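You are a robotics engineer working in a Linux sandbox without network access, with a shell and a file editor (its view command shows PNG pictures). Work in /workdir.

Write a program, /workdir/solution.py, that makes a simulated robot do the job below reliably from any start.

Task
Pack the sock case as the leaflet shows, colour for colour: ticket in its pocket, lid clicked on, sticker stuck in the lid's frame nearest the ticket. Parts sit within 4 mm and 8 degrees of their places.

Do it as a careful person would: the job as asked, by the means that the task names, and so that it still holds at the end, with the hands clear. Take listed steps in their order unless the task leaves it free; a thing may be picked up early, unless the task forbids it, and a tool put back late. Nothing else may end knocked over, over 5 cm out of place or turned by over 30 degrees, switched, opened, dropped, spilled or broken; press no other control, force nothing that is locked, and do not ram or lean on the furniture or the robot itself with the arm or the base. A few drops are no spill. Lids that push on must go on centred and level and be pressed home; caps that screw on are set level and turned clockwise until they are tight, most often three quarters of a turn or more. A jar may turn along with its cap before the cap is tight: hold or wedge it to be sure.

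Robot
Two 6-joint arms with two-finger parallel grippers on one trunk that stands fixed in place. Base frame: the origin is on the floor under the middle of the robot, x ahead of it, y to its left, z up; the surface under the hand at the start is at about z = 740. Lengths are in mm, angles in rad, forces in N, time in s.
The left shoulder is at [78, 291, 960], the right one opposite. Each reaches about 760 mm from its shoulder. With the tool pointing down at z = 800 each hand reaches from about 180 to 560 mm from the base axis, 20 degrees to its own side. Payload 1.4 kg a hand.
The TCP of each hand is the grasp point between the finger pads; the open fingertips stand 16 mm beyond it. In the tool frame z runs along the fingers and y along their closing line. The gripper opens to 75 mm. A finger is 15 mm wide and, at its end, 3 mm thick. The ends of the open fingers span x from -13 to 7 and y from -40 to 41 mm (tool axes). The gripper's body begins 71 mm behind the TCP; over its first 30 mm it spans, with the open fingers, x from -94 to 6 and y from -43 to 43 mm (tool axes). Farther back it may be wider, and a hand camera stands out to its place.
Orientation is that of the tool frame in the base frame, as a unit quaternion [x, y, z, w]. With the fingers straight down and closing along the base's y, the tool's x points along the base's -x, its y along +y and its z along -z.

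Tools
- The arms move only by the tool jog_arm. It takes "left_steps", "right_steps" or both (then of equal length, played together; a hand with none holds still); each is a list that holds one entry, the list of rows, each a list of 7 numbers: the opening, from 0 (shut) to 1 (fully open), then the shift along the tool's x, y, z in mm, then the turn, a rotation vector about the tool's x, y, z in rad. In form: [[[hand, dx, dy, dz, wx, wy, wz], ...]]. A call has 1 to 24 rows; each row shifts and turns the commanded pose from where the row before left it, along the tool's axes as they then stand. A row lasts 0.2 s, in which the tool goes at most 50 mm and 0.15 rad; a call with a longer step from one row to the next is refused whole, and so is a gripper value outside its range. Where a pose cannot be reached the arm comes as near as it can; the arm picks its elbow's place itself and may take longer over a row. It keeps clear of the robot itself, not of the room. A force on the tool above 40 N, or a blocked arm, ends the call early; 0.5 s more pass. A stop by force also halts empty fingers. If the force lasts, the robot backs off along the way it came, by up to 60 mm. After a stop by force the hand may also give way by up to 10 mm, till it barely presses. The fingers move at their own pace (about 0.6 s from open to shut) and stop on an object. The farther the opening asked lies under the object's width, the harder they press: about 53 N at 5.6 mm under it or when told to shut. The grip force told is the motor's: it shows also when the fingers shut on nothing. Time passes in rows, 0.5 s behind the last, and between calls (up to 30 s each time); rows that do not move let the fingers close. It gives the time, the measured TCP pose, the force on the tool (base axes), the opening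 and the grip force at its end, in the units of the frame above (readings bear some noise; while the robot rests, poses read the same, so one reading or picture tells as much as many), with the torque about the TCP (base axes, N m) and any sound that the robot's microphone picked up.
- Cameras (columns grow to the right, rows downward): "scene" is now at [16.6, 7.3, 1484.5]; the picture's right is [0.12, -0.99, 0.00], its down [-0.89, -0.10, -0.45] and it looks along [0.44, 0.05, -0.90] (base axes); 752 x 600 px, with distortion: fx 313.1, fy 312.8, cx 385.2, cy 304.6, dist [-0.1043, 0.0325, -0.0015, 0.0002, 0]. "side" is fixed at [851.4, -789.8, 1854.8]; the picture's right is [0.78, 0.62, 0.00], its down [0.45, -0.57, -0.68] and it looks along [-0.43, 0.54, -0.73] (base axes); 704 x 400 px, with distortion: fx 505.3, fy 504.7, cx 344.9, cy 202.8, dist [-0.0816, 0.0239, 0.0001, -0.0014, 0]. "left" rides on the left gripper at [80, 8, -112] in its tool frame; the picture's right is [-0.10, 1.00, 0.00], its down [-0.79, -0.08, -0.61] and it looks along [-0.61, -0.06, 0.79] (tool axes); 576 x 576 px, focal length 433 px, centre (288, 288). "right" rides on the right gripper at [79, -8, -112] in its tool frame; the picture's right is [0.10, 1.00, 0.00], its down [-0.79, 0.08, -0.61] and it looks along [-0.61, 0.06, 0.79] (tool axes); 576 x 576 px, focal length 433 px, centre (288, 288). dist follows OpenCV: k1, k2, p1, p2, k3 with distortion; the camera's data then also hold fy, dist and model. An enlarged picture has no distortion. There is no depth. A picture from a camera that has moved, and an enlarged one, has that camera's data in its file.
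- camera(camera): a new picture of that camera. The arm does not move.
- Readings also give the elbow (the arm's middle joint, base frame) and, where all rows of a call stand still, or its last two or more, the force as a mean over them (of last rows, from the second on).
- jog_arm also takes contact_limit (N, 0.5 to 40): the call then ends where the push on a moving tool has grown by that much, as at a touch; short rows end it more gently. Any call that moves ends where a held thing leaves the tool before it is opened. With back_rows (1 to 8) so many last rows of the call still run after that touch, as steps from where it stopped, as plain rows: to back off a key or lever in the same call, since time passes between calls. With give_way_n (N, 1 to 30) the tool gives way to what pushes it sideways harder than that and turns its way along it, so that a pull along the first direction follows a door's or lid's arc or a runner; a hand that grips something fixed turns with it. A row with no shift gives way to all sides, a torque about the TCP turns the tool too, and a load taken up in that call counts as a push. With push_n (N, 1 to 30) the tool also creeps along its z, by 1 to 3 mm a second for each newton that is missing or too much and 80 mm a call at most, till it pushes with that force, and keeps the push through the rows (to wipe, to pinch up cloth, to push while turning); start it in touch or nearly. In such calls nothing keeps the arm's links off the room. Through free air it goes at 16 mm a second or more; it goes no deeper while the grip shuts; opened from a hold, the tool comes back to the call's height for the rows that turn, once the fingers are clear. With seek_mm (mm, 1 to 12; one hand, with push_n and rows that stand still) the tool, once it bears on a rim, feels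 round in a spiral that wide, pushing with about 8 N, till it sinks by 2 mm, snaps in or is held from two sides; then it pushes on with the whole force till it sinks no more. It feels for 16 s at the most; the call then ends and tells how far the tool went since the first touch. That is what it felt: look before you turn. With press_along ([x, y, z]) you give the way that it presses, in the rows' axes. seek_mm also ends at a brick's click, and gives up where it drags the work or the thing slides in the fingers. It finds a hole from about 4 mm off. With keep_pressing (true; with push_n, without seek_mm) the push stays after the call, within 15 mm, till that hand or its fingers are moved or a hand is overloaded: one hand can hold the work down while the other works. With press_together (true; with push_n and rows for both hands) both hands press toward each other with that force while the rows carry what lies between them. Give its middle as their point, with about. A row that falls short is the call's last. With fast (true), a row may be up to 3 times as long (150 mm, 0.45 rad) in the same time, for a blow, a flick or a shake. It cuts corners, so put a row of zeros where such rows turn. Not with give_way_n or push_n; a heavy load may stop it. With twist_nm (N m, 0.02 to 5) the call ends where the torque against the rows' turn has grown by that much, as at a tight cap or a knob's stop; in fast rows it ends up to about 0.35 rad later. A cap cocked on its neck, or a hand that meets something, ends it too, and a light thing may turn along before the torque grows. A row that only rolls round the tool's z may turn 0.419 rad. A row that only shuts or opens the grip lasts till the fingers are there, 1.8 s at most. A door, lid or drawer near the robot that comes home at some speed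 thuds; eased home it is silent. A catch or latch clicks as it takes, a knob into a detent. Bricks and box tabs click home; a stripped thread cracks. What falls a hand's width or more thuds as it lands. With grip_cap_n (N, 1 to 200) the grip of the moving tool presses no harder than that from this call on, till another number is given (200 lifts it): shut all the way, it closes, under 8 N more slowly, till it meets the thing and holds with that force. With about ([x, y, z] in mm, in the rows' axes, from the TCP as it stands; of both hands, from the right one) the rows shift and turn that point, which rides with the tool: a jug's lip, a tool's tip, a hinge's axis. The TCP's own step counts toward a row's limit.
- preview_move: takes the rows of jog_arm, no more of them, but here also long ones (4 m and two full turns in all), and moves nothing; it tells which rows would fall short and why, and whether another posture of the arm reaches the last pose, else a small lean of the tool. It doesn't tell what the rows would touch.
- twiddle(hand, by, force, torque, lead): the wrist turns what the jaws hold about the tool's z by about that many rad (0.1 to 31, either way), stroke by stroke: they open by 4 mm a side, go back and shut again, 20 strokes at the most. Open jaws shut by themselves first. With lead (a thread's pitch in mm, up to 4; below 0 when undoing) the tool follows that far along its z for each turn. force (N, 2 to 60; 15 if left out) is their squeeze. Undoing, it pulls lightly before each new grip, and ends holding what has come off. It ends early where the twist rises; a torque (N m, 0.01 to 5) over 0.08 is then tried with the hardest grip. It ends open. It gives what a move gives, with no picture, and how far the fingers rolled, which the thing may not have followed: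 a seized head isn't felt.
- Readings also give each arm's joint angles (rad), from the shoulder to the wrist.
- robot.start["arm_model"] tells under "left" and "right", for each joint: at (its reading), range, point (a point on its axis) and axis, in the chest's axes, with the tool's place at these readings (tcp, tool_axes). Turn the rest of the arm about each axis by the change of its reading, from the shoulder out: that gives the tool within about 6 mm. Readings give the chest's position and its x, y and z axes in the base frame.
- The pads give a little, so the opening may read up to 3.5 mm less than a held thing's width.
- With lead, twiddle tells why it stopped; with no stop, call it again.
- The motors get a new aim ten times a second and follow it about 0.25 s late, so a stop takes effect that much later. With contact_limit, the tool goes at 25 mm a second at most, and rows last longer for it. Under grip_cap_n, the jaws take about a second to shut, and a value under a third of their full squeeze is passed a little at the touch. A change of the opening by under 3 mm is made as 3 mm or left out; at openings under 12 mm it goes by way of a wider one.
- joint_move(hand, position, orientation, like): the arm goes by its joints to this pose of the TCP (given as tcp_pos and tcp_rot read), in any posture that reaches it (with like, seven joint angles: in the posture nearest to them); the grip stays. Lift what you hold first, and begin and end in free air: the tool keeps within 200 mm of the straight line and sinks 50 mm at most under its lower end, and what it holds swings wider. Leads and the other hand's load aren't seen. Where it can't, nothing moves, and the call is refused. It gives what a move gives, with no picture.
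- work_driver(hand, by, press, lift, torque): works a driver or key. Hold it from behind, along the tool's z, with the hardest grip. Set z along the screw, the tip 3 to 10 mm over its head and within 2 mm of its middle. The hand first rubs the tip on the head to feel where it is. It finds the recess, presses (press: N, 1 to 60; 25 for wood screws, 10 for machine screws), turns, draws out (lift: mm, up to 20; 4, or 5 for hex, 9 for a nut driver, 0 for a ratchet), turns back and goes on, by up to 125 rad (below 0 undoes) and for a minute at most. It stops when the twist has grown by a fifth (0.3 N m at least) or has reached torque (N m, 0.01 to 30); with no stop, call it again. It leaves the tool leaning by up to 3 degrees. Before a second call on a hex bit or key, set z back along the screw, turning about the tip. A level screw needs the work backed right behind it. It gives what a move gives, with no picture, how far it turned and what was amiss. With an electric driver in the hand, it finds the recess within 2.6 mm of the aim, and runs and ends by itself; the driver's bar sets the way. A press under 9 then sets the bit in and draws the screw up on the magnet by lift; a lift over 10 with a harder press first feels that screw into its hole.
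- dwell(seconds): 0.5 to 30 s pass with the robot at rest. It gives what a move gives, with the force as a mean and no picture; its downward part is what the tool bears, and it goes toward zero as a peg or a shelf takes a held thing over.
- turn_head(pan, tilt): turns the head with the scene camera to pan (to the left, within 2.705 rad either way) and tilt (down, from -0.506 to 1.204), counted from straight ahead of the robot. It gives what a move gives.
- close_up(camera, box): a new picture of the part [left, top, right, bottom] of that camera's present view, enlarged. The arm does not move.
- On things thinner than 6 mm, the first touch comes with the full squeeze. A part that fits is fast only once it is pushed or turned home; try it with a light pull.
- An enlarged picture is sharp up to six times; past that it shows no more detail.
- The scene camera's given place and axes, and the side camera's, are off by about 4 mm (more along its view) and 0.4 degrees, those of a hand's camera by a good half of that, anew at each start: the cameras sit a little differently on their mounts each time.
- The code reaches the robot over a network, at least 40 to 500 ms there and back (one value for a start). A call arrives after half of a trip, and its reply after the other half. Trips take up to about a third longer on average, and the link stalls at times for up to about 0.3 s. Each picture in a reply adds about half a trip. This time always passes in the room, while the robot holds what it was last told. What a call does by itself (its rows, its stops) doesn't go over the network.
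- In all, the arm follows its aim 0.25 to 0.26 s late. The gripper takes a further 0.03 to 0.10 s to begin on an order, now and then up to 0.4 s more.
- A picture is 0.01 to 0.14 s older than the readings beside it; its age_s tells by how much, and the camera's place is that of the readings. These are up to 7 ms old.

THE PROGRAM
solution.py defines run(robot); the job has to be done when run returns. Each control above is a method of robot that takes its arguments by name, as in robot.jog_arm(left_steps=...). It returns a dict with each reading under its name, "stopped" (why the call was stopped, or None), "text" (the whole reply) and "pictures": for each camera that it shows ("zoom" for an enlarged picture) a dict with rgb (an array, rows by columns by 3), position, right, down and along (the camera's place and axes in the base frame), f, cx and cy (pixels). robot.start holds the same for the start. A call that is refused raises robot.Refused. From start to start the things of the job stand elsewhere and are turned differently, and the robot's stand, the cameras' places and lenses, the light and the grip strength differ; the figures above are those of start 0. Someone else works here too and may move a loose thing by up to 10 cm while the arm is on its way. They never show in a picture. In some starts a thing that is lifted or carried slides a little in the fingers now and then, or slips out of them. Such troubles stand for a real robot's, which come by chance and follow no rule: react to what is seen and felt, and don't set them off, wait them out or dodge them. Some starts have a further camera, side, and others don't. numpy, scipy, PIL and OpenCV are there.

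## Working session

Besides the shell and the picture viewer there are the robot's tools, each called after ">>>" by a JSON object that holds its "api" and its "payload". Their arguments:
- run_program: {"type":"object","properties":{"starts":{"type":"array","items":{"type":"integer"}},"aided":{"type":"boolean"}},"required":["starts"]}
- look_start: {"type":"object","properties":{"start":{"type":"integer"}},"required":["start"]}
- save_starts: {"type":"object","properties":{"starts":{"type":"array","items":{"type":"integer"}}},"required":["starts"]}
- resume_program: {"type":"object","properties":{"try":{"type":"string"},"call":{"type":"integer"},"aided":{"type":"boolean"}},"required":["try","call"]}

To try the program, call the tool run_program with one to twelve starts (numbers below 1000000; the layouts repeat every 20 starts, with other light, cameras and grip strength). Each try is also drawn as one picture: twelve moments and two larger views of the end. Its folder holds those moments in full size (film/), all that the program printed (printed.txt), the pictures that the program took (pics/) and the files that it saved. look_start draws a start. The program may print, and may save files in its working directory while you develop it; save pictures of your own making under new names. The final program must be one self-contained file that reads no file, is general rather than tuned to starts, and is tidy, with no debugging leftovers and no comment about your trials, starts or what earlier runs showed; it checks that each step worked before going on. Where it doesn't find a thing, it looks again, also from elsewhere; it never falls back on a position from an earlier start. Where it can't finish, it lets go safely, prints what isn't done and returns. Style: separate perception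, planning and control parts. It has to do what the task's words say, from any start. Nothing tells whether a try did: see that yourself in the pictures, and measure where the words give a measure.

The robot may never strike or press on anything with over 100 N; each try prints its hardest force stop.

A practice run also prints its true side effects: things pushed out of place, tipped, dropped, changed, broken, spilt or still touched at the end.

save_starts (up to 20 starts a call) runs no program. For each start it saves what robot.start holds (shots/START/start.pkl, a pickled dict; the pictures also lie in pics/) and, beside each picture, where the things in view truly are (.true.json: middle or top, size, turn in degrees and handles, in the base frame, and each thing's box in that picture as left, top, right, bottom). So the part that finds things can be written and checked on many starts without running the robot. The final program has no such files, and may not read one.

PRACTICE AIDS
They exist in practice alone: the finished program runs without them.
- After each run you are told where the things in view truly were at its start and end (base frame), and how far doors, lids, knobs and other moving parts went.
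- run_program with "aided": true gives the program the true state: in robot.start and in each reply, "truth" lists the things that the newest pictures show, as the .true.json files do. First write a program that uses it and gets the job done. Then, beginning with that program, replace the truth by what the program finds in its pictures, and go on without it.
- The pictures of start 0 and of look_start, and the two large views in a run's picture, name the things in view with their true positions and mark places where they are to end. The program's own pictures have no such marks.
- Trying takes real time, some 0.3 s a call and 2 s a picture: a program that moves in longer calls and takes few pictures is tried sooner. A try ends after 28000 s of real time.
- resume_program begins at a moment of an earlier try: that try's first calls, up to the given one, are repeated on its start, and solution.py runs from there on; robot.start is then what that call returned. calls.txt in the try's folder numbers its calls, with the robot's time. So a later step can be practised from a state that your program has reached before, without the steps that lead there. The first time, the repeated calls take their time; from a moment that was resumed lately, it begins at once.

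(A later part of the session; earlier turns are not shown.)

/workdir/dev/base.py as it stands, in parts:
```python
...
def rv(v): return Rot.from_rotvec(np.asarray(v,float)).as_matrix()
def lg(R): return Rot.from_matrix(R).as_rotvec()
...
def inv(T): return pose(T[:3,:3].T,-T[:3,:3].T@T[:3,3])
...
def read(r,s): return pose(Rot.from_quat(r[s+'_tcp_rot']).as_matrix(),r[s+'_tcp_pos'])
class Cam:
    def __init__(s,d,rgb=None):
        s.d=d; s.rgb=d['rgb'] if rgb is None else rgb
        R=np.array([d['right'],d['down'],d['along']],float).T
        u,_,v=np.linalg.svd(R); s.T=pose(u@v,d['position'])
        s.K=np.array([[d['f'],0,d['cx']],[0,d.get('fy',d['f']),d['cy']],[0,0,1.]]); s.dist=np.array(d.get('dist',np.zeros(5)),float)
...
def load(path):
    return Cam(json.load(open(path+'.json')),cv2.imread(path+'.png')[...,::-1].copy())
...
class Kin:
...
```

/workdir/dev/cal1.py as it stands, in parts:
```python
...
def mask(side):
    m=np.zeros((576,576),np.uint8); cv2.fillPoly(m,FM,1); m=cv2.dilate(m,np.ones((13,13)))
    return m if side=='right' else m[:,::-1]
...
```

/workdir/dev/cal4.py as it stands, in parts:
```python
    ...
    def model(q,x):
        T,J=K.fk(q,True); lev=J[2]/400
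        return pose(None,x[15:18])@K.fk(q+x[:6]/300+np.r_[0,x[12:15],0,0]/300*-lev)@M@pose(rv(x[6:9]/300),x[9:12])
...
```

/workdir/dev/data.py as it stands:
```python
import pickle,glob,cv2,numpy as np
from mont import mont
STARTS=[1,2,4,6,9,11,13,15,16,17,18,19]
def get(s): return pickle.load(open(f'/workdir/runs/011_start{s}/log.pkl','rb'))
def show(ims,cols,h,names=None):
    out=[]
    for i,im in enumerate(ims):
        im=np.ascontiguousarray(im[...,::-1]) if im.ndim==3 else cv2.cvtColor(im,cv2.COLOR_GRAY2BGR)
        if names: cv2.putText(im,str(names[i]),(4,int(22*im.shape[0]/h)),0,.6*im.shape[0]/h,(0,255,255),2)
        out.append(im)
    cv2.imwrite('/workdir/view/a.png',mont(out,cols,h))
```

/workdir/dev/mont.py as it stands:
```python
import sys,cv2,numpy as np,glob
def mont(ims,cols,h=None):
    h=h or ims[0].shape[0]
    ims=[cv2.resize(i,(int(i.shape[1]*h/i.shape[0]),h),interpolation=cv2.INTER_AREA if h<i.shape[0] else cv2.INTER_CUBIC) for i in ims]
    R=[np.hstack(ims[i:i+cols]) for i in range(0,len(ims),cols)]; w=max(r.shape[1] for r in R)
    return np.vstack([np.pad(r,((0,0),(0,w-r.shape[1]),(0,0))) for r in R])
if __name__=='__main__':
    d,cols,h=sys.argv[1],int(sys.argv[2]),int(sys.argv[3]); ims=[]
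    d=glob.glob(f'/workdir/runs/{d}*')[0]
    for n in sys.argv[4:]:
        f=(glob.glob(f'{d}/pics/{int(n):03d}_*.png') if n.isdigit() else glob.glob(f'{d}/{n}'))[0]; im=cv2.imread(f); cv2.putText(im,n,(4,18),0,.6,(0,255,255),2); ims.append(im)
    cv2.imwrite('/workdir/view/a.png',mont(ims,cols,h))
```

View /workdir/view/b.png

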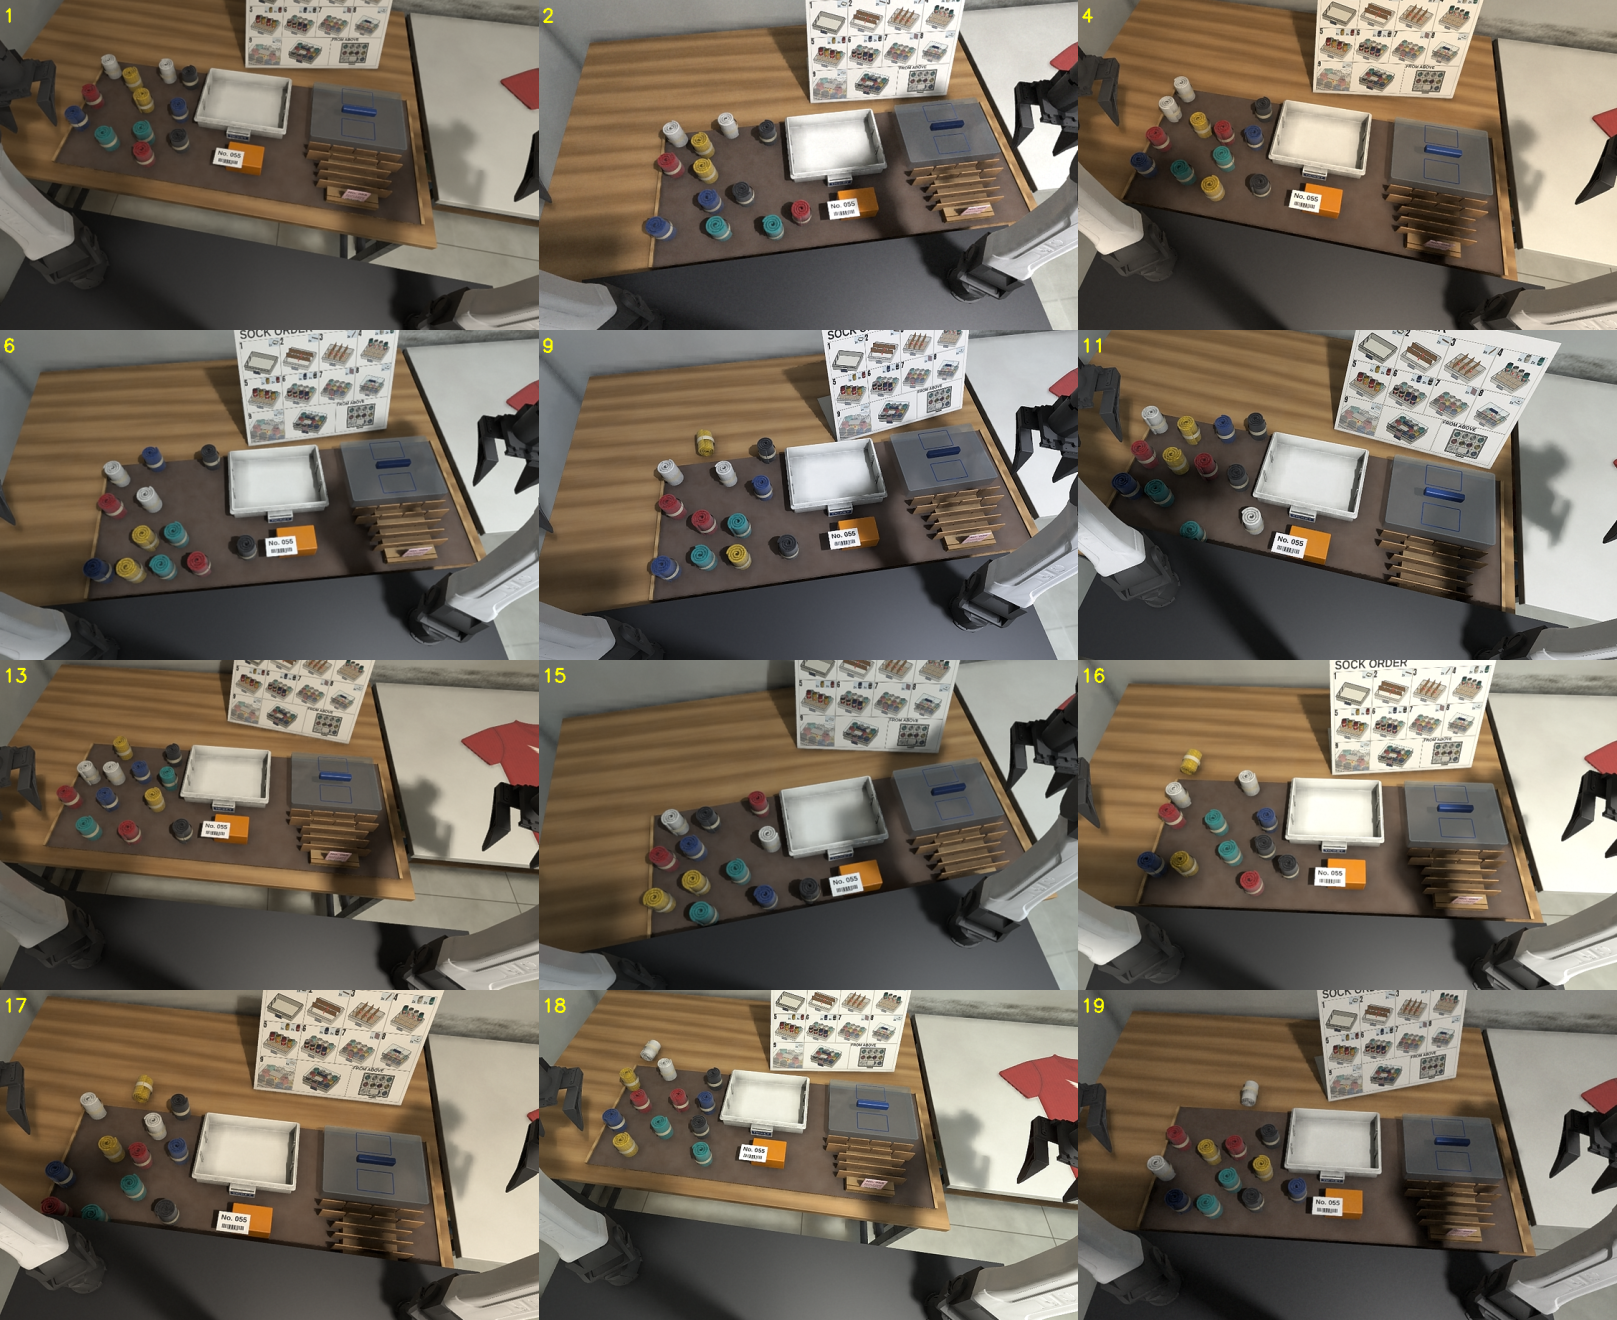

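View /workdir/view/a.png

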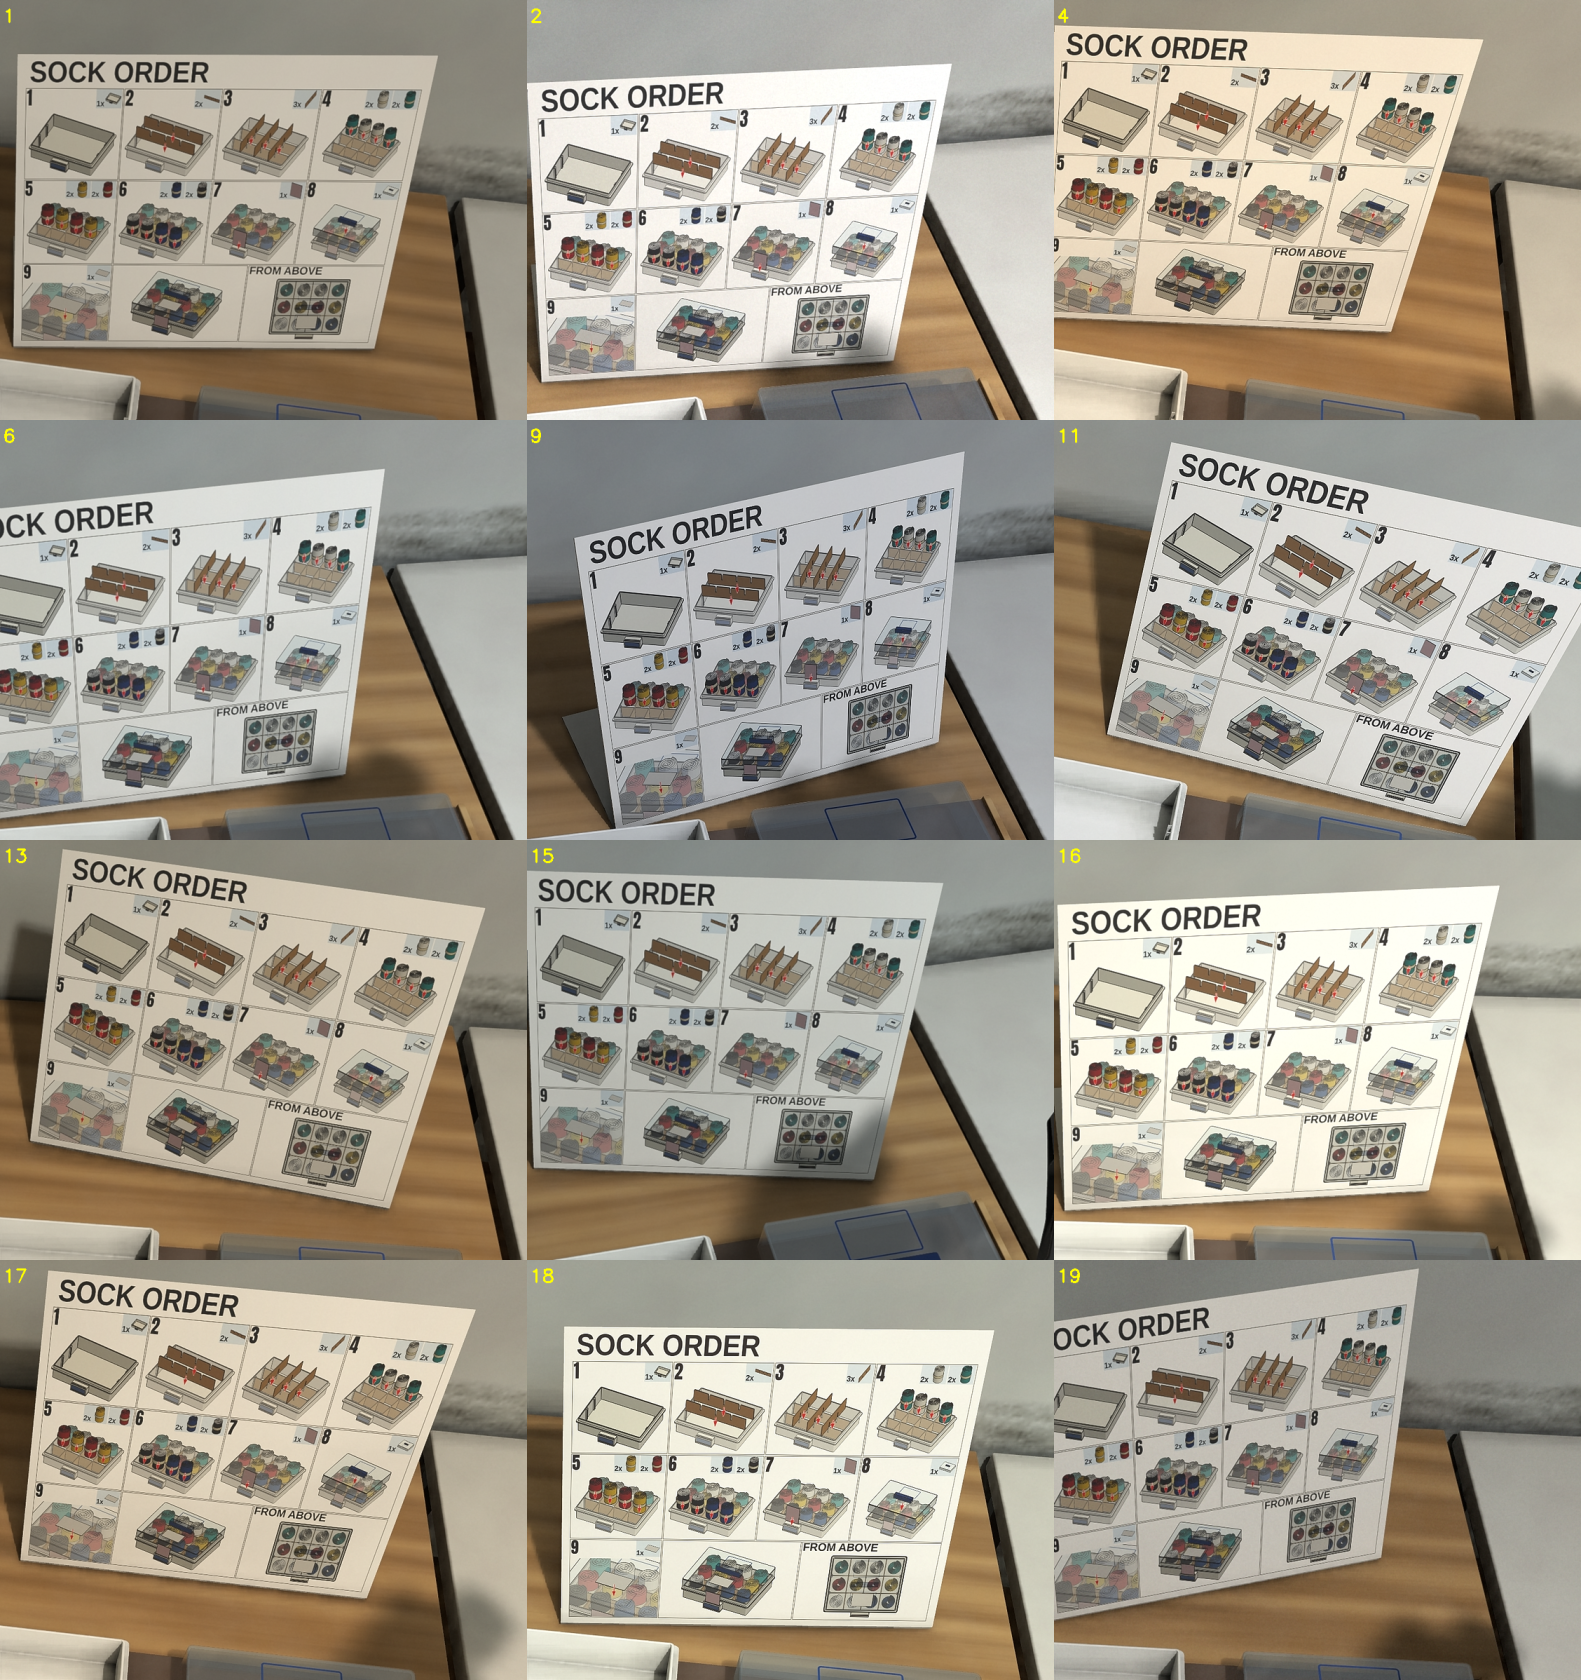

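```bash
mkdir -p /workdir/src; cd /workdir/src; python3 -c "
import pickle;G,_=pickle.load(open('../dev/G.pkl','rb'));print({k:round(v,2) for k,v in G.items()})"
cat > a_geometry.py <<'E'
"""Packs the sock case as its leaflet shows: dividers, rolls, ticket, lid and sticker.

Lengths are in mm and poses are 4 x 4 matrices in the base frame. The file has four parts:
geometry, perception, planning and control; the steps of the job come last.
"""
import itertools

import cv2
import numpy as np
from scipy import ndimage
from scipy.optimize import least_squares
from scipy.spatial.transform import Rotation

# =============================================================================================
# Geometry
# =============================================================================================

X, Y, Z = np.eye(3)
DEG = np.pi / 180


def rot(vector):
    return Rotation.from_rotvec(np.asarray(vector, float)).as_matrix()


def rotvec(R):
    return Rotation.from_matrix(R).as_rotvec()


def skew(v):
    return np.array([[0, -v[2], v[1]], [v[2], 0, -v[0]], [-v[1], v[0], 0]])


def pose(R=None, p=None):
    T = np.eye(4)
    if R is not None:
        T[:3, :3] = R
    if p is not None:
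        T[:3, 3] = p
    return T


def shift(x=0.0, y=0.0, z=0.0):
    return pose(p=(x, y, z))


def turn(vector):
    return pose(rot(vector))


def level(x, y, z, yaw=0.0):
    return pose(rot(Z * yaw), (x, y, z))


def inverse(T):
    return pose(T[:3, :3].T, -T[:3, :3].T @ T[:3, 3])


def apply(T, points):
    return np.asarray(points, float) @ T[:3, :3].T + T[:3, 3]


def heading(T):
    return np.arctan2(T[1, 0], T[0, 0])


def difference(A, B):
    """The twist (shift, turn about A's origin, in base axes) that takes pose A to pose B."""
    return np.r_[B[:3, 3] - A[:3, 3], rotvec(B[:3, :3] @ A[:3, :3].T)]


def displaced(T, twist):
    return pose(rot(twist[3:]) @ T[:3, :3], T[:3, 3] + twist[:3])


def carry(offset):
    """Matrix that restates a twist about a point as a twist about that point plus offset."""
    M = np.eye(6)
    M[:3, 3:] = -skew(offset)
    return M


def orthonormal(R):
    u, _, v = np.linalg.svd(R)
    return u @ v


def tool(yaw=0.0, pitch=0.0, roll=0.0):
    """Fingers down, pointing away from the camera's side by pitch; yaw 0 has the camera at -x."""
    return turn(Z * yaw) @ pose(np.diag([-1.0, 1.0, -1.0])) @ turn(-Y * pitch) @ turn(X * roll)


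E
cat > c_view.py <<'E'
# =============================================================================================
# Perception: pictures and edge fitting
# =============================================================================================


class View:
    """A picture with its camera; hidden(points) tells which points the robot itself covers."""

    def __init__(self, picture, T=None):
        self.rgb = np.asarray(picture["rgb"])
        axes = np.array([picture["right"], picture["down"], picture["along"]], float).T
        self.reported = pose(orthonormal(axes), picture["position"])
        self.T = self.reported if T is None else T
        self.f = np.array([picture["f"], picture.get("fy", picture["f"])], float)
        self.centre = np.array([picture["cx"], picture["cy"]], float)
        self.k = np.array(picture.get("dist", np.zeros(5)), float)
        self.size = np.array(self.rgb.shape[1::-1])
        self.mask = np.zeros(self.rgb.shape[:2], np.uint8)
        self._maps = {}

    @property
    def eye(self):
        return self.T[:3, 3]

    def project(self, points):
        local = (np.asarray(points) - self.eye) @ self.T[:3, :3]
        n = local[..., :2] / np.maximum(local[..., 2:], 1.0)
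        if self.k.any():
            r2 = np.minimum((n * n).sum(-1, keepdims=True), 3.0)
            n = n * (1 + self.k[0] * r2 + self.k[1] * r2 * r2)
        return n * self.f + self.centre

    def shows(self, uv, margin=3):
        inside = ((uv > margin) & (uv < self.size - margin)).all(-1)
        pixel = np.clip(uv, 0, self.size - 1).astype(int)
        return inside & (self.mask[pixel[..., 1], pixel[..., 0]] == 0)

    def cover(self, points, grow=5):
        """Masks the convex body that these points span."""
        hull = cv2.convexHull(np.clip(self.project(points), -2e4, 2e4).astype(np.int32))
        cv2.fillConvexPoly(self.mask, hull, 1)
        cv2.polylines(self.mask, [hull], True, 1, max(1, 2 * grow))

    def feature(self, kind):
        if kind not in self._maps:
            self._maps[kind] = kind(cv2.GaussianBlur(self.rgb.astype(np.float32), (0, 0), 0.6))
        return self._maps[kind]

    def sample(self, image, points):
        return read_pixels(image, self.project(points))


def read_pixels(image, uv):
    grid = (uv - 0.5).astype(np.float32).reshape(-1, uv.shape[-2], 2)
    values = cv2.remap(image, grid, None, cv2.INTER_LINEAR, borderMode=cv2.BORDER_REPLICATE)
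    return values.reshape(uv.shape[:-1] + image.shape[2:])


def whiteness(rgb):
    return np.log(rgb.min(-1) + 8)


def brightness(rgb):
    return np.log(rgb.mean(-1) + 8)


def redness(rgb):
    return np.log(rgb[..., 0] + 8)


def warmth(rgb):
    return np.log((rgb[..., 0] + 15) / (rgb[..., 2] + 15))


def blueness(rgb):
    return -warmth(rgb)


def edge(a, b, falling, step=4.0, trim=0.0):
    """Samples (point, direction, way in which the feature falls) along a straight edge."""
    a, b = np.asarray(a, float), np.asarray(b, float)
    length = np.linalg.norm(b - a)
    count = max(2, int((length - 2 * trim) / step) + 1)
    along = np.linspace(trim, length - trim, count)[:, None]
    direction = (b - a) / length
    return np.hstack([a + along * direction, np.tile(np.r_[direction, falling], (count, 1))])


def project_edges(view, edges, T):
    """Base points, pixels and pixel normals (toward the falling side) of edge samples."""
    points = apply(T, edges[:, :3])
    uv = view.project(points)
    tangent = view.project(points + edges[:, 3:6] @ T[:3, :3].T) - uv
    falling = view.project(points + edges[:, 6:9] @ T[:3, :3].T) - uv
    normal = np.c_[-tangent[:, 1], tangent[:, 0]]
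    normal /= np.linalg.norm(normal, axis=1, keepdims=True) + 1e-9
    return points, uv, normal * np.where((normal * falling).sum(1) < 0, -1, 1)[:, None]


def edge_offsets(image, uv, normal, reach, contrast):
    """How far along each normal the nearest clear fall of the image lies (NaN for none)."""
    steps = np.arange(-reach - 2, reach + 2.5)
    across = uv[:, None] + steps[None, :, None] * normal[:, None]
    tangent = normal[:, None, ::-1] * [-1, 1]
    profile = sum(read_pixels(image, across + k * tangent) for k in (-2, 0, 2)) / 3
    fall = profile[:, :-2] - profile[:, 2:]
    middle, steps = fall[:, 1:-1], steps[2:-2]
    peak = (middle >= fall[:, :-2]) & (middle > fall[:, 2:]) & (middle > contrast)
    score = np.where(peak, np.sqrt(np.abs(middle)) * (1 - 0.6 * (steps / reach) ** 2), 0)
    best, row = score.argmax(1), np.arange(len(uv))
    a, b, c = fall[row, best], fall[row, best + 1], fall[row, best + 2]
    offset = steps[best] + 0.5 * (a - c) / np.minimum(a - 2 * b + c, -1e-6)
    return np.where(score.max(1) > 0, offset, np.nan)


class Shape:
    """A thing's visible edges as a function of the eye's place in the thing's frame."""

    def __init__(self, edges, feature, contrast=0.05):
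        self.edges, self.feature, self.contrast = edges, feature, contrast

    def seen_from(self, view, T):
        return self.edges(apply(inverse(T), view.eye))


class Fit:
    """A fitted pose, its twist covariance, the share of edges that agree and their number."""

    def __init__(self, T, cov, share, count):
        self.T, self.cov, self.share, self.count = T, cov, share, count

    def doubt(self, point=(0, 0, 0)):
        """Standard deviations in base axes of a point of the thing."""
        M = carry(self.T[:3, :3] @ np.asarray(point, float))[:3]
        return np.sqrt(np.diag(M @ self.cov @ M.T))


def refine(views, shape, T0, root, x=None, reaches=(8, 5, 3, 2, 2), noise=1.0):
    """Fits the pose displaced(T0, root @ x), x standard normal, to the edges in the views."""
    x = np.zeros(root.shape[1]) if x is None else x.copy()
    for reach in reaches:
        T = displaced(T0, root @ x)
        rows, offsets = [], []
        for view in views:
            points, uv, normal = project_edges(view, shape.seen_from(view, T), T)
            shown = view.shows(uv)
            if not shown.any():
                continue
            points, uv, normal = points[shown], uv[shown], normal[shown]
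            slope = np.stack([((view.project(points + 0.1 * axis) - uv) * normal).sum(1) * 10
                              for axis in np.eye(3)], 1)
            rows.append(np.hstack([slope, np.cross(points - T[:3, 3], slope)]) @ root)
            offsets.append(edge_offsets(view.feature(shape.feature), uv, normal, reach,
                                        shape.contrast))
        if not rows:
            return Fit(T, root @ root.T, 0.0, 0)
        offsets = np.concatenate(offsets)
        found = np.isfinite(offsets)
        J, r = np.vstack(rows)[found], offsets[found]
        step = np.zeros_like(x)
        for scale in np.geomspace(reach, max(0.5, reach / 6), 6):
            weight = 1 / (1 + ((r - J @ step) / scale) ** 2) ** 2 / noise ** 2
            information = J.T @ (J * weight[:, None]) + np.eye(len(x))
            step = np.linalg.solve(information, J.T @ (weight * r) - x)
        x += step
    count = int((np.abs(r - J @ step) < 1).sum())
    cov = root @ np.linalg.solve(information, root.T)
    return Fit(displaced(T0, root @ x), cov, count / len(offsets), count)


def edge_distances(view, shape, bins=12):
    """For each direction of fall, every pixel's distance from an edge that falls that way."""
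    key = (shape.feature, shape.contrast)
    if key not in view._maps:
        image = view.feature(shape.feature)
        dx, dy = (cv2.Sobel(image, cv2.CV_32F, *order) / 4 for order in ((1, 0), (0, 1)))
        gain = 200 / shape.contrast
        ridge = cv2.Canny(*(np.clip(d * gain, -3e4, 3e4).astype(np.int16) for d in (dx, dy)),
                          300, 500, L2gradient=True) > 0
        way = np.arctan2(-dy, -dx)
        view._maps[key] = np.stack([cv2.distanceTransform(
            (~(ridge & (np.cos(way - 2 * np.pi * k / bins) > np.cos(1.5 * np.pi / bins)))
             ).astype(np.uint8), cv2.DIST_L2, 3) for k in range(bins)])
    return view._maps[key]


def search(view, shape, T0, root, draws=6000, keep=4, first=14.0):
    """Annealed random search for the x (as in refine) whose edges lie nearest the picture's."""
    rng = np.random.default_rng(0)
    distances = edge_distances(view, shape)
    edges = shape.seen_from(view, T0)
    edges = edges[np.linspace(0, len(edges) - 1, min(len(edges), 110)).astype(int)]
    points, uv, normal = project_edges(view, edges, T0)
    ways = edges[:, 3:6] @ T0[:3, :3].T
    tangent = view.project(points + ways) - uv
    ways *= np.sign(tangent[:, 0] * normal[:, 1] - tangent[:, 1] * normal[:, 0])[:, None]

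    def cost(xs, limit):
        twists = xs @ root.T
        turns = Rotation.from_rotvec(twists[:, 3:]).as_matrix().transpose(0, 2, 1)
        moved = (points - T0[:3, 3]) @ turns + (T0[:3, 3] + twists[:, None, :3])
        at = view.project(moved)
        way = view.project(moved + ways @ turns) - at
        angle = np.arctan2(way[..., 0], -way[..., 1]) / (2 * np.pi) * len(distances)
        pixel = np.clip(at, 0, view.size - 1).astype(int)
        gap = distances[np.round(angle).astype(int) % len(distances), pixel[..., 1], pixel[..., 0]]
        miss = np.where(view.shows(at), np.minimum(gap / limit, 1), 0.6)
        return miss.mean(1) + 0.002 * (xs * xs).sum(1)

    xs = rng.normal(size=(draws, root.shape[1]))
    slope = np.stack([(view.project(apply(displaced(T0, 0.01 * column), edges[:, :3])) - uv)
                      .ravel() * 100 for column in root.T], 1) / np.sqrt(len(edges))
    stiffness = slope.T @ slope
    for limit in np.geomspace(first, 3, 6):
        order = np.argsort(cost(xs, limit))
        seeds = distinct(xs[order[:600]], stiffness, limit / 2, 40)
        cov = np.linalg.inv(stiffness / (limit / 3) ** 2 + 4 * np.eye(len(stiffness)))
        noise = rng.normal(size=(len(seeds), 50, len(cov))) @ np.linalg.cholesky(cov).T
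        noise[:, 0] = 0
        xs = (seeds[:, None] + noise).reshape(-1, len(cov))
    return distinct(xs[np.argsort(cost(xs, 3))[:600]], stiffness, 4, keep)


def distinct(xs, metric, apart, count):
    """The first few of xs that lie more than apart from each other."""
    chosen = []
    while len(xs) and len(chosen) < count:
        chosen.append(xs[0])
        gap = xs - xs[0]
        xs = xs[((gap @ metric) * gap).sum(1) > apart ** 2]
    return np.array(chosen)


def locate(view, shape, T0, root, **options):
    """Searches for a shape round a pose and returns the best refined fit."""
    fits = [refine([view], shape, T0, root, x, reaches=(6, 4, 3, 2, 2))
            for x in search(view, shape, T0, root, **options)]
    return max(fits, key=lambda fit: fit.count)


def spread(x=0.0, y=0.0, z=0.0, roll=0.0, pitch=0.0, yaw=0.0, axes=None):
    """Square root of a twist covariance, from deviations in mm and degrees along some axes."""
    sigma = np.array([x, y, z, roll * DEG, pitch * DEG, yaw * DEG])
    root = np.diag(sigma)[:, sigma > 0]
    return root if axes is None else np.kron(np.eye(2), axes[:3, :3]) @ root


E
cd ../dev; python3 -c "
from data import *
ims=[];n=[]
for s in (2,11,15):
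    log=get(s)[3]; ims+=[l['pic']['rgb'] for l in log]; n+=[f'{s}.{i}' for i in range(len(log))]
show(ims,10,190,n)
l=log[0]; print({k:v for k,v in l['pic'].items() if k!='rgb'}, l['r']['right_tcp_pos'], l['r']['right_tcp_rot'],l['r']['right_joint angles'])
"
```

```text
{'ai': np.float64(86.06), 'bi': np.float64(114.86), 'ao': np.float64(88.78), 'bo': np.float64(117.85), 'zr': np.float64(796.51), 'af': np.float64(95.15), 'bf': np.float64(124.14), 'zf': np.float64(785.67), 'zf2': np.float64(784.84), 'ab': np.float64(88.78), 'bb': np.float64(117.49), 'zb': 749, 'px': np.float64(110.94), 'py': np.float64(31.15), 'zp': np.float64(774.5), 'sa': np.float64(103.93), 'sb': np.float64(107.68), 'sy': np.float64(27.29)}
{'position': array([ 207.5, -226.8, 1025.7]), 'right': array([-0.5504,  0.8344, -0.0299]), 'down': array([0.4237, 0.3101, 0.851 ]), 'along': array([ 0.7194,  0.4558, -0.5242]), 'f': 432.9, 'cx': 288.0, 'cy': 288.0, 'age_s': 0.034} [305.1, -166.4, 948.2] [-0.24, 0.954, 0.044, 0.174] [0.499, -0.131, 0.0, 2.075, 0.838, 1.571, 0.005]
```

View /workdir/view/a.png

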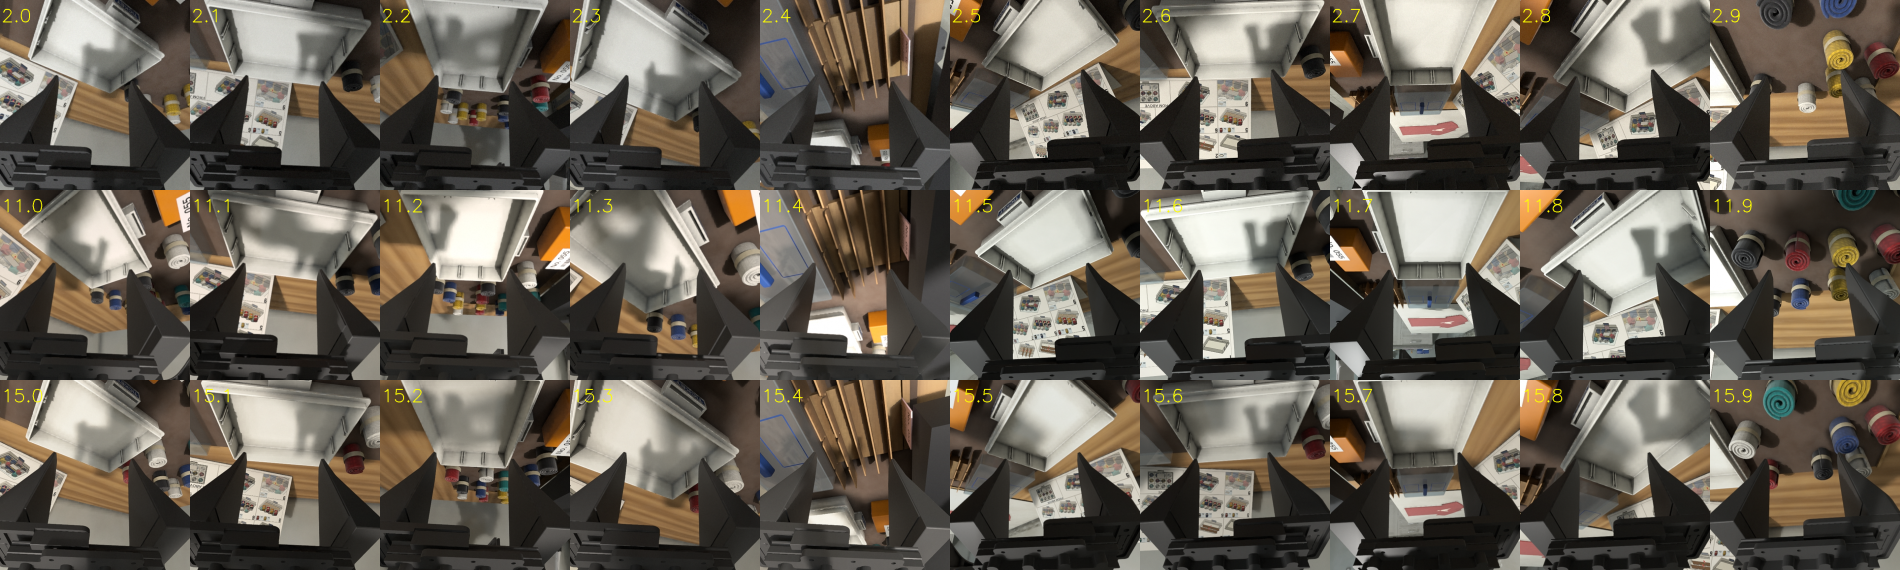

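```bash
cd /workdir/dev; cat > ideal.py <<'E'
from base import *; from data import *
from scipy.optimize import least_squares
Y=np.array([0,1.,0]);Z=np.array([0,0,1.]);X=np.array([1.,0,0])
def fk(q,sg,p):
    T=pose(rv(Z*q[0]),[p[0],sg*p[1],p[2]])@pose(rv(Y*q[1]),[p[3],0,0])@pose(rv(Y*q[2]),[0,0,p[4]])@pose(rv(Y*q[3]),[-p[5],0,p[6]])@pose(rv(X*(q[4]-np.pi/2)),[0,0,p[7]])@pose(rv(Z*q[5]))@pose(None,[p[8],p[10],p[9]])
    return T
D=[]
for s in STARTS:
    st,d,sc,log=get(s)
    for l in log:
        r=l['r'];sd=l['side']; D.append((np.array(r[sd+'_joint angles'])[Kin.J],1 if sd=='left' else -1,read(r,sd),Cam(l['pic']).T,s,sd))
p0=np.array([60,300,960,20,264,60,245,74,44,167,0.])
def res(p): return np.concatenate([np.r_[(T:=fk(q,sg,p))[:3,3]-M[:3,3],300*lg(T[:3,:3]@M[:3,:3].T)] for q,sg,M,*_ in D])
print(res(p0).reshape(-1,6).std(0),res(p0).reshape(-1,6).mean(0)); s=least_squares(lambda p:np.r_[res(p),(p-p0)*.5],p0); print(s.x,res(s.x).reshape(-1,6).std(0))
for s in (2,11):
    st=get(s)[0]; print(st['chest position'])
    for sd in ('left','right'):
        M0=inv(read(st,sd))@Cam(st['pictures'][sd]).T; print(M0[:3,3],np.degrees(lg(M0[:3,:3])))
        for q,sg,M,C,ss,sd2 in D:
            if ss==s and sd2==sd: m=inv(M)@C; print('   ',m[:3,3]-M0[:3,3],np.degrees(lg(m[:3,:3]@M0[:3,:3].T)))
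print(st['arm_model']['left']['range'])
E
python3 ideal.py
```

```text
[  0.29 275.23   0.29   2.32   0.38 294.15] [  0.13 220.84  -0.67   0.04   0.04 177.79]
[ 481.42   86.51  938.89 -287.9   181.67  200.5   166.31  -59.05  204.52  318.08   54.12] [ 54.04 107.87  18.35   2.32   0.38 294.15]
[-0.0, 0.1, 959.8]
[  80.44    7.31 -112.26] [-28.51 -31.43  91.88]
    [-0.92 -0.09  0.04] [-0.04  0.07 -0.  ]
    [-0.59 -0.2  -0.36] [ 0.03 -0.08 -0.08]
    [-1.03  0.03  0.44] [-0.08  0.01 -0.01]
    [-0.87 -0.39 -0.06] [-0.05  0.05 -0.1 ]
    [0.01 0.3  0.06] [ 0.1  -0.06 -0.04]
[  78.38   -6.91 -113.  ] [-30.7  -27.79  81.2 ]
    [-0.56 -0.65  0.54] [ 0.05 -0.   -0.12]
    [-0.31 -0.08  0.43] [ 0.03  0.05 -0.09]
    [-0.29 -1.62  0.49] [ 0.22  0.02 -0.13]
    [-0.72 -0.44  0.23] [ 0.14  0.07 -0.  ]
    [-0.22 -1.82  0.06] [ 0.15  0.04 -0.08]
[-0.0, -0.0, 959.9]
[  79.35    7.18 -112.75] [-28.35 -31.28  91.82]
    [-0.08 -0.22  0.46] [-0.03 -0.13 -0.07]
    [0.16 0.26 0.53] [-0.02 -0.1  -0.07]
    [-0.49  0.13  0.67] [ 0.   -0.16 -0.08]
    [-0.14  0.09  0.36] [ 0.02 -0.08  0.05]
    [ 0.32 -0.23  0.17] [-0.04 -0.05  0.02]
[  79.08   -6.79 -112.86] [-30.57 -27.81  81.09]
    [-1.1  -0.72  0.56] [-0.08  0.13 -0.03]
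    [-0.33 -0.2   0.32] [-0.05  0.   -0.09]
    [-1.05 -1.46  0.43] [-0.07  0.12 -0.02]
    [-1.05 -0.62  0.24] [-0.1   0.07 -0.03]
    [-0.91 -0.84  0.3 ] [ 0.03  0.08 -0.02]
[[-2.58309, 3.01942], [-1.53589, 2.05949], [0.0, 0.0], [0.03491, 3.05433], [-1.53589, 1.53589], [0.03491, 3.10669], [-2.05949, 2.05949]]
```

```bash
cd /workdir/dev; sed -i 's/^def fk(q,sg,p):/def fk(q,sg,p):\n    q=q.copy(); q[[0,5]]*=-sg; q[4]=np.pi\/2-sg*(q[4]-np.pi\/2)/' ideal.py; python3 ideal.py | head -2
```

```text
[0.29 0.29 0.29 0.33 0.37 0.33] [ 0.13 -0.   -0.67  0.04  0.03 -0.01]
[ 60.06 299.95 959.91  19.89 264.22  60.2  244.9   74.15  44.09 166.44   0.03] [0.28 0.24 0.29 0.33 0.37 0.33]
```

```bash
cd /workdir/src; cat > b_kinematics.py <<'E'
class Kinematics:
    """Closed-form model of one arm; both arms use the right arm's sense of joint angles."""

    SHOULDER, UPPER, WRIST = 20.0, 264.2, 74.1
    FOREARM = np.array([-60.2, 0.0, 244.9])
    HAND = np.array([44.1, 0.0, 166.4])
    BEND = np.arctan2(-FOREARM[0], FOREARM[2])

    def __init__(self, model):
        self.base = np.array([60.0, np.sign(model["point"][0][1]) * 300.0, 960.0])
        self.limits = np.array(model["range"])[[0, 1, 3, 4, 5, 6]] - np.c_[[0, 0, 0, 0, 1, 0]] * np.pi / 2
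        if self.base[1] > 0:
            self.limits[[0, 4, 5]] = -self.limits[[0, 4, 5], ::-1]
        self.limits[2, 0] = self.BEND + 0.15

    def links(self, q):
        offsets = (self.base, X * self.SHOULDER, Z * self.UPPER, self.FOREARM, Z * self.WRIST, 0 * Z)
        T, frames = np.eye(4), []
        for offset, (i, j), angle in zip(offsets, ((0, 1), (2, 0), (2, 0), (2, 0), (1, 2), (0, 1)), q):
            step = pose(p=offset)
            step[i, i] = step[j, j] = np.cos(angle)
            step[j, i], step[i, j] = np.sin(angle), -np.sin(angle)
            T = T @ step
            frames.append(T)
        return frames

    def forward(self, q):
        return self.links(q)[-1] @ pose(p=self.HAND)

    def jacobian(self, q, point=(0, 0, 0)):
        """Twist of the tool, about a point of the tool, for each joint."""
        frames = self.links(q)
        at = apply(frames[-1], self.HAND + point)
        axes = np.array([T[:3, k] for T, k in zip(frames, (2, 1, 1, 1, 0, 2))])
        return np.vstack([np.cross(axes, at - np.array([T[:3, 3] for T in frames])).T, axes.T])

    def solve(self, T):
        """Joint angles for one pose or an array of poses; out of reach the elbow lies straight."""
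        R = T[..., :3, :3]
        wrist = T[..., :3, 3] - R @ self.HAND - self.base
        swing = np.arctan2(wrist[..., 1], wrist[..., 0])
        c, s = np.cos(swing)[..., None], np.sin(swing)[..., None]
        outward, sideways = c * R[..., 0, :] + s * R[..., 1, :], c * R[..., 1, :] - s * R[..., 0, :]
        lean = np.arctan2(outward[..., 2], R[..., 2, 2]) % (2 * np.pi)
        r = np.hypot(wrist[..., 0], wrist[..., 1]) - self.SHOULDER - self.WRIST * np.sin(lean)
        h = wrist[..., 2] - self.WRIST * np.cos(lean)
        a, b = self.UPPER, np.linalg.norm(self.FOREARM)
        fold = np.arccos(np.clip((r * r + h * h - a * a - b * b) / (2 * a * b), -1, 1))
        shoulder = np.arctan2(r, h) - np.arctan2(b * np.sin(fold), a + b * np.cos(fold))
        elbow = fold + self.BEND
        return np.stack([swing, shoulder, elbow, lean - shoulder - elbow,
                         np.arcsin(np.clip(-sideways[..., 2], -1, 1)),
                         np.arctan2(sideways[..., 0], sideways[..., 1])], -1)

    def room(self, q):
        """The least distance of any joint from its limits."""
        return np.minimum(q - self.limits[:, 0], self.limits[:, 1] - q).min(-1)


E
cat > d_shapes.py <<'E'
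# ---------------------------------------------------------------------------------------------
# The things of the job. Each frame stands on the thing's underside, in its middle; the case's
# x points from the ticket pocket to the back wall, and a card's x is its normal.
# ---------------------------------------------------------------------------------------------

TABLE, MAT = 740.0, 749.0
CASE_INNER, CASE_OUTER, CASE_FLANGE = (86.05, 114.9), (88.8, 117.85), (95.15, 124.15)
CASE_FLOOR, CASE_RIM, FLANGE_TOP, FLANGE_FOOT = 3.0, 47.5, 36.7, 35.3
POCKET_FRONT, POCKET_HALF, POCKET_TOP = -110.95, 31.15, 25.5
SLOT_X, SLOT_HALF = (-107.7, -103.9), 27.3


def side_edge(axis, sign, half, z, falling, trim=8.0, step=5.0):
    """The edge along one side of a level rectangle."""
    out, along = np.eye(3)[axis] * sign, np.eye(3)[1 - axis] * half[1 - axis]
    middle = out * half[axis] + Z * z
    return edge(middle - along, middle + along, out * falling, step, trim)


def silhouette(axis, sign, eye, candidates):
    """Of stacked rectangles (half sizes, height), the one that outlines this side."""
    return max(candidates, key=lambda c: (c[0][axis] - sign * eye[axis]) / max(eye[2] - c[1], 1))


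def case_edges(eye):
    layers = [(CASE_OUTER, CASE_RIM), (CASE_FLANGE, FLANGE_TOP), (CASE_FLANGE, FLANGE_FOOT),
              (CASE_OUTER, 0.0)]
    edges = []
    for axis, sign in itertools.product((0, 1), (1, -1)):
        outline = side_edge(axis, sign, *silhouette(axis, sign, eye, layers), 1)
        if (axis, sign) == (0, -1):
            outline = outline[np.abs(outline[:, 1]) > POCKET_HALF + 8]
        edges += [outline, side_edge(axis, sign, CASE_INNER, CASE_RIM, -1, step=8.0)]
    if (eye[0] + CASE_FLANGE[0]) * (FLANGE_TOP - POCKET_TOP) < 6 * (eye[2] - FLANGE_TOP):
        for x, falling in zip(SLOT_X, (X, -X)):
            edges.append(edge((x, -SLOT_HALF, POCKET_TOP), (x, SLOT_HALF, POCKET_TOP), falling, 5, 3))
        for y in (-POCKET_HALF, POCKET_HALF):
            edges.append(edge((-102, y, POCKET_TOP), (POCKET_FRONT, y, POCKET_TOP), Y * np.sign(y), 2, 1.5))
    if eye[0] > POCKET_FRONT:
        edges.append(edge((POCKET_FRONT, -POCKET_HALF, POCKET_TOP),
                          (POCKET_FRONT, POCKET_HALF, POCKET_TOP), -X, 5, 3))
    return np.vstack(edges)


CASE = Shape(case_edges, whiteness, 0.04)


E
cd ../dev; cat > lib.py <<'E'
import glob,pickle,time,sys
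exec(''.join(open(f).read() for f in sorted(glob.glob('/workdir/src/*.py'))))
from data import *
np.set_printoptions(suppress=True,precision=2,linewidth=170)
def overlay(view,shape,T,k=1,im=None):
    im=cv2.resize(view.rgb,None,fx=k,fy=k,interpolation=cv2.INTER_CUBIC) if im is None else im
    P,uv,n=project_edges(view,shape.seen_from(view,T),T); ok=view.shows(uv)
    off=edge_offsets(view.feature(shape.feature),uv,n,3,shape.contrast)
    for u,o,s in zip(uv,off,ok):
        if np.abs(u).max()<3000: cv2.circle(im,(int((u[0]*k-.5)*16),int((u[1]*k-.5)*16)),20,(0,0,255) if not s else (0,255,0) if abs(o)<1 else (255,0,0),-1,cv2.LINE_AA,4)
    return im
def xyt(T): return np.r_[T[:3,3],np.degrees(rotvec(T[:3,:3]))]
E
cat > t1.py <<'E'
from lib import *
out={}
for s in STARTS:
    st,d,sc,log=get(s); t=time.time()
    v=View(sc['wide']); f=locate(v,CASE,level(480,0,MAT),spread(90,100,0,0,0,12),draws=40000,first=10)
    z=View(sc['case']); g=refine([z],CASE,f.T,spread(5,5,5,0,0,2),reaches=(12,8,5,3,2,2)); g2=refine([z],CASE,g.T,spread(5,5,5,1,1,2))
    print(s,xyt(f.T)-np.r_[d,0,0,0],round(f.share,2),xyt(g.T)-np.r_[d,0,0,0],round(g.share,2),xyt(g2.T)[2:5],round(g2.share,2),round(time.time()-t,1)); out[s]=g.T
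pickle.dump(out,open('cases.pkl','wb'))
E
python3 t1.py
```

```text
1 [458.01 -11.27 749.     0.     0.     0.03] 0.71 [463.01 -11.1  740.95   0.     0.    -0.04] 0.96 [741.12  -0.22   0.05] 0.94 1.3
2 [455.71 -11.2  749.     0.     0.    -0.24] 0.82 [456.93 -11.79 746.41   0.     0.    -0.17] 0.97 [746.86   0.24   0.1 ] 0.97 0.9
4 [459.8  -12.77 749.     0.     0.    -0.09] 0.74 [456.48 -11.54 754.88   0.     0.    -0.04] 0.89 [754.63  -0.13  -0.18] 0.96 1.2
6 [455.23 -11.53 749.     0.     0.     0.15] 0.75 [451.81  -9.84 754.77   0.     0.     0.26] 0.98 [755.01  -0.29   0.21] 0.9 0.9
9 [452.67 -11.19 749.     0.     0.     0.03] 0.84 [453.56 -11.57 746.59   0.     0.     0.07] 0.93 [747.09  -0.17   0.4 ] 0.95 1.1
11 [465.7   -8.91 749.     0.     0.    -0.17] 0.58 [461.33  -8.16 758.74   0.     0.    -0.07] 0.89 [758.22   0.34  -0.31] 0.97 0.9
13 [453.56 -16.22 749.     0.     0.    -0.13] 0.77 [452.   -15.97 750.3    0.     0.    -0.14] 0.97 [750.88  -0.27   0.23] 0.9 1.0
15 [461.29  -6.06 749.     0.     0.    -0.09] 0.8 [462.66  -6.87 745.73   0.     0.    -0.03] 0.94 [746.23   0.17   0.19] 0.93 0.9
16 [461.68  -6.97 749.     0.     0.     0.13] 0.61 [456.24  -4.7  759.39   0.     0.     0.18] 0.88 [759.23  -0.1   -0.12] 0.9 1.0
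17 [457.38  -2.65 749.     0.     0.     0.14] 0.82 [458.96  -2.48 745.62   0.     0.     0.13] 0.97 [745.64   0.31   0.1 ] 0.97 0.9
18 [453.69 -15.86 749.     0.     0.    -0.03] 0.78 [455.2  -15.25 746.05   0.     0.    -0.06] 0.99 [746.47  -0.14   0.2 ] 0.92 0.9
19 [456.86  -0.42 749.     0.     0.     0.07] 0.8 [458.48  -0.69 745.03   0.     0.     0.08] 0.91 [745.15   0.41   0.12] 0.9 0.9
```

```bash
cd /workdir/dev; cat > t2.py <<'E'
from lib import *
st,sc,log=pickle.load(open('../runs/007_start0/log.pkl','rb'))
ims=[]
for k in (1,6):
    l=log[k]; M=inverse(pose(Rotation.from_quat(st['right_tcp_rot']).as_matrix(),st['right_tcp_pos']))@View(st['pictures']['right']).T
    for p in (l['pic'],l['zoom'][2]):
        v=View(p); v.T=M@inverse(View(l['pic']).T)@v.T
        im=(255*(v.rgb/255.)**.6).astype(np.uint8)
        for sg in (1,-1):
            for x in (7,0,-13):
                for z in (16,0,-20,-40,-71):
                    u=v.project(np.array([x,sg*37.5,z])); cv2.circle(im,(int(u[0]),int(u[1])),2,{7:(255,0,0),0:(0,255,0),-13:(0,0,255)}[x],-1)
        ims.append(im)
show(ims[:2],2,860)
E
python3 t2.py
```

```text
(no output)
```

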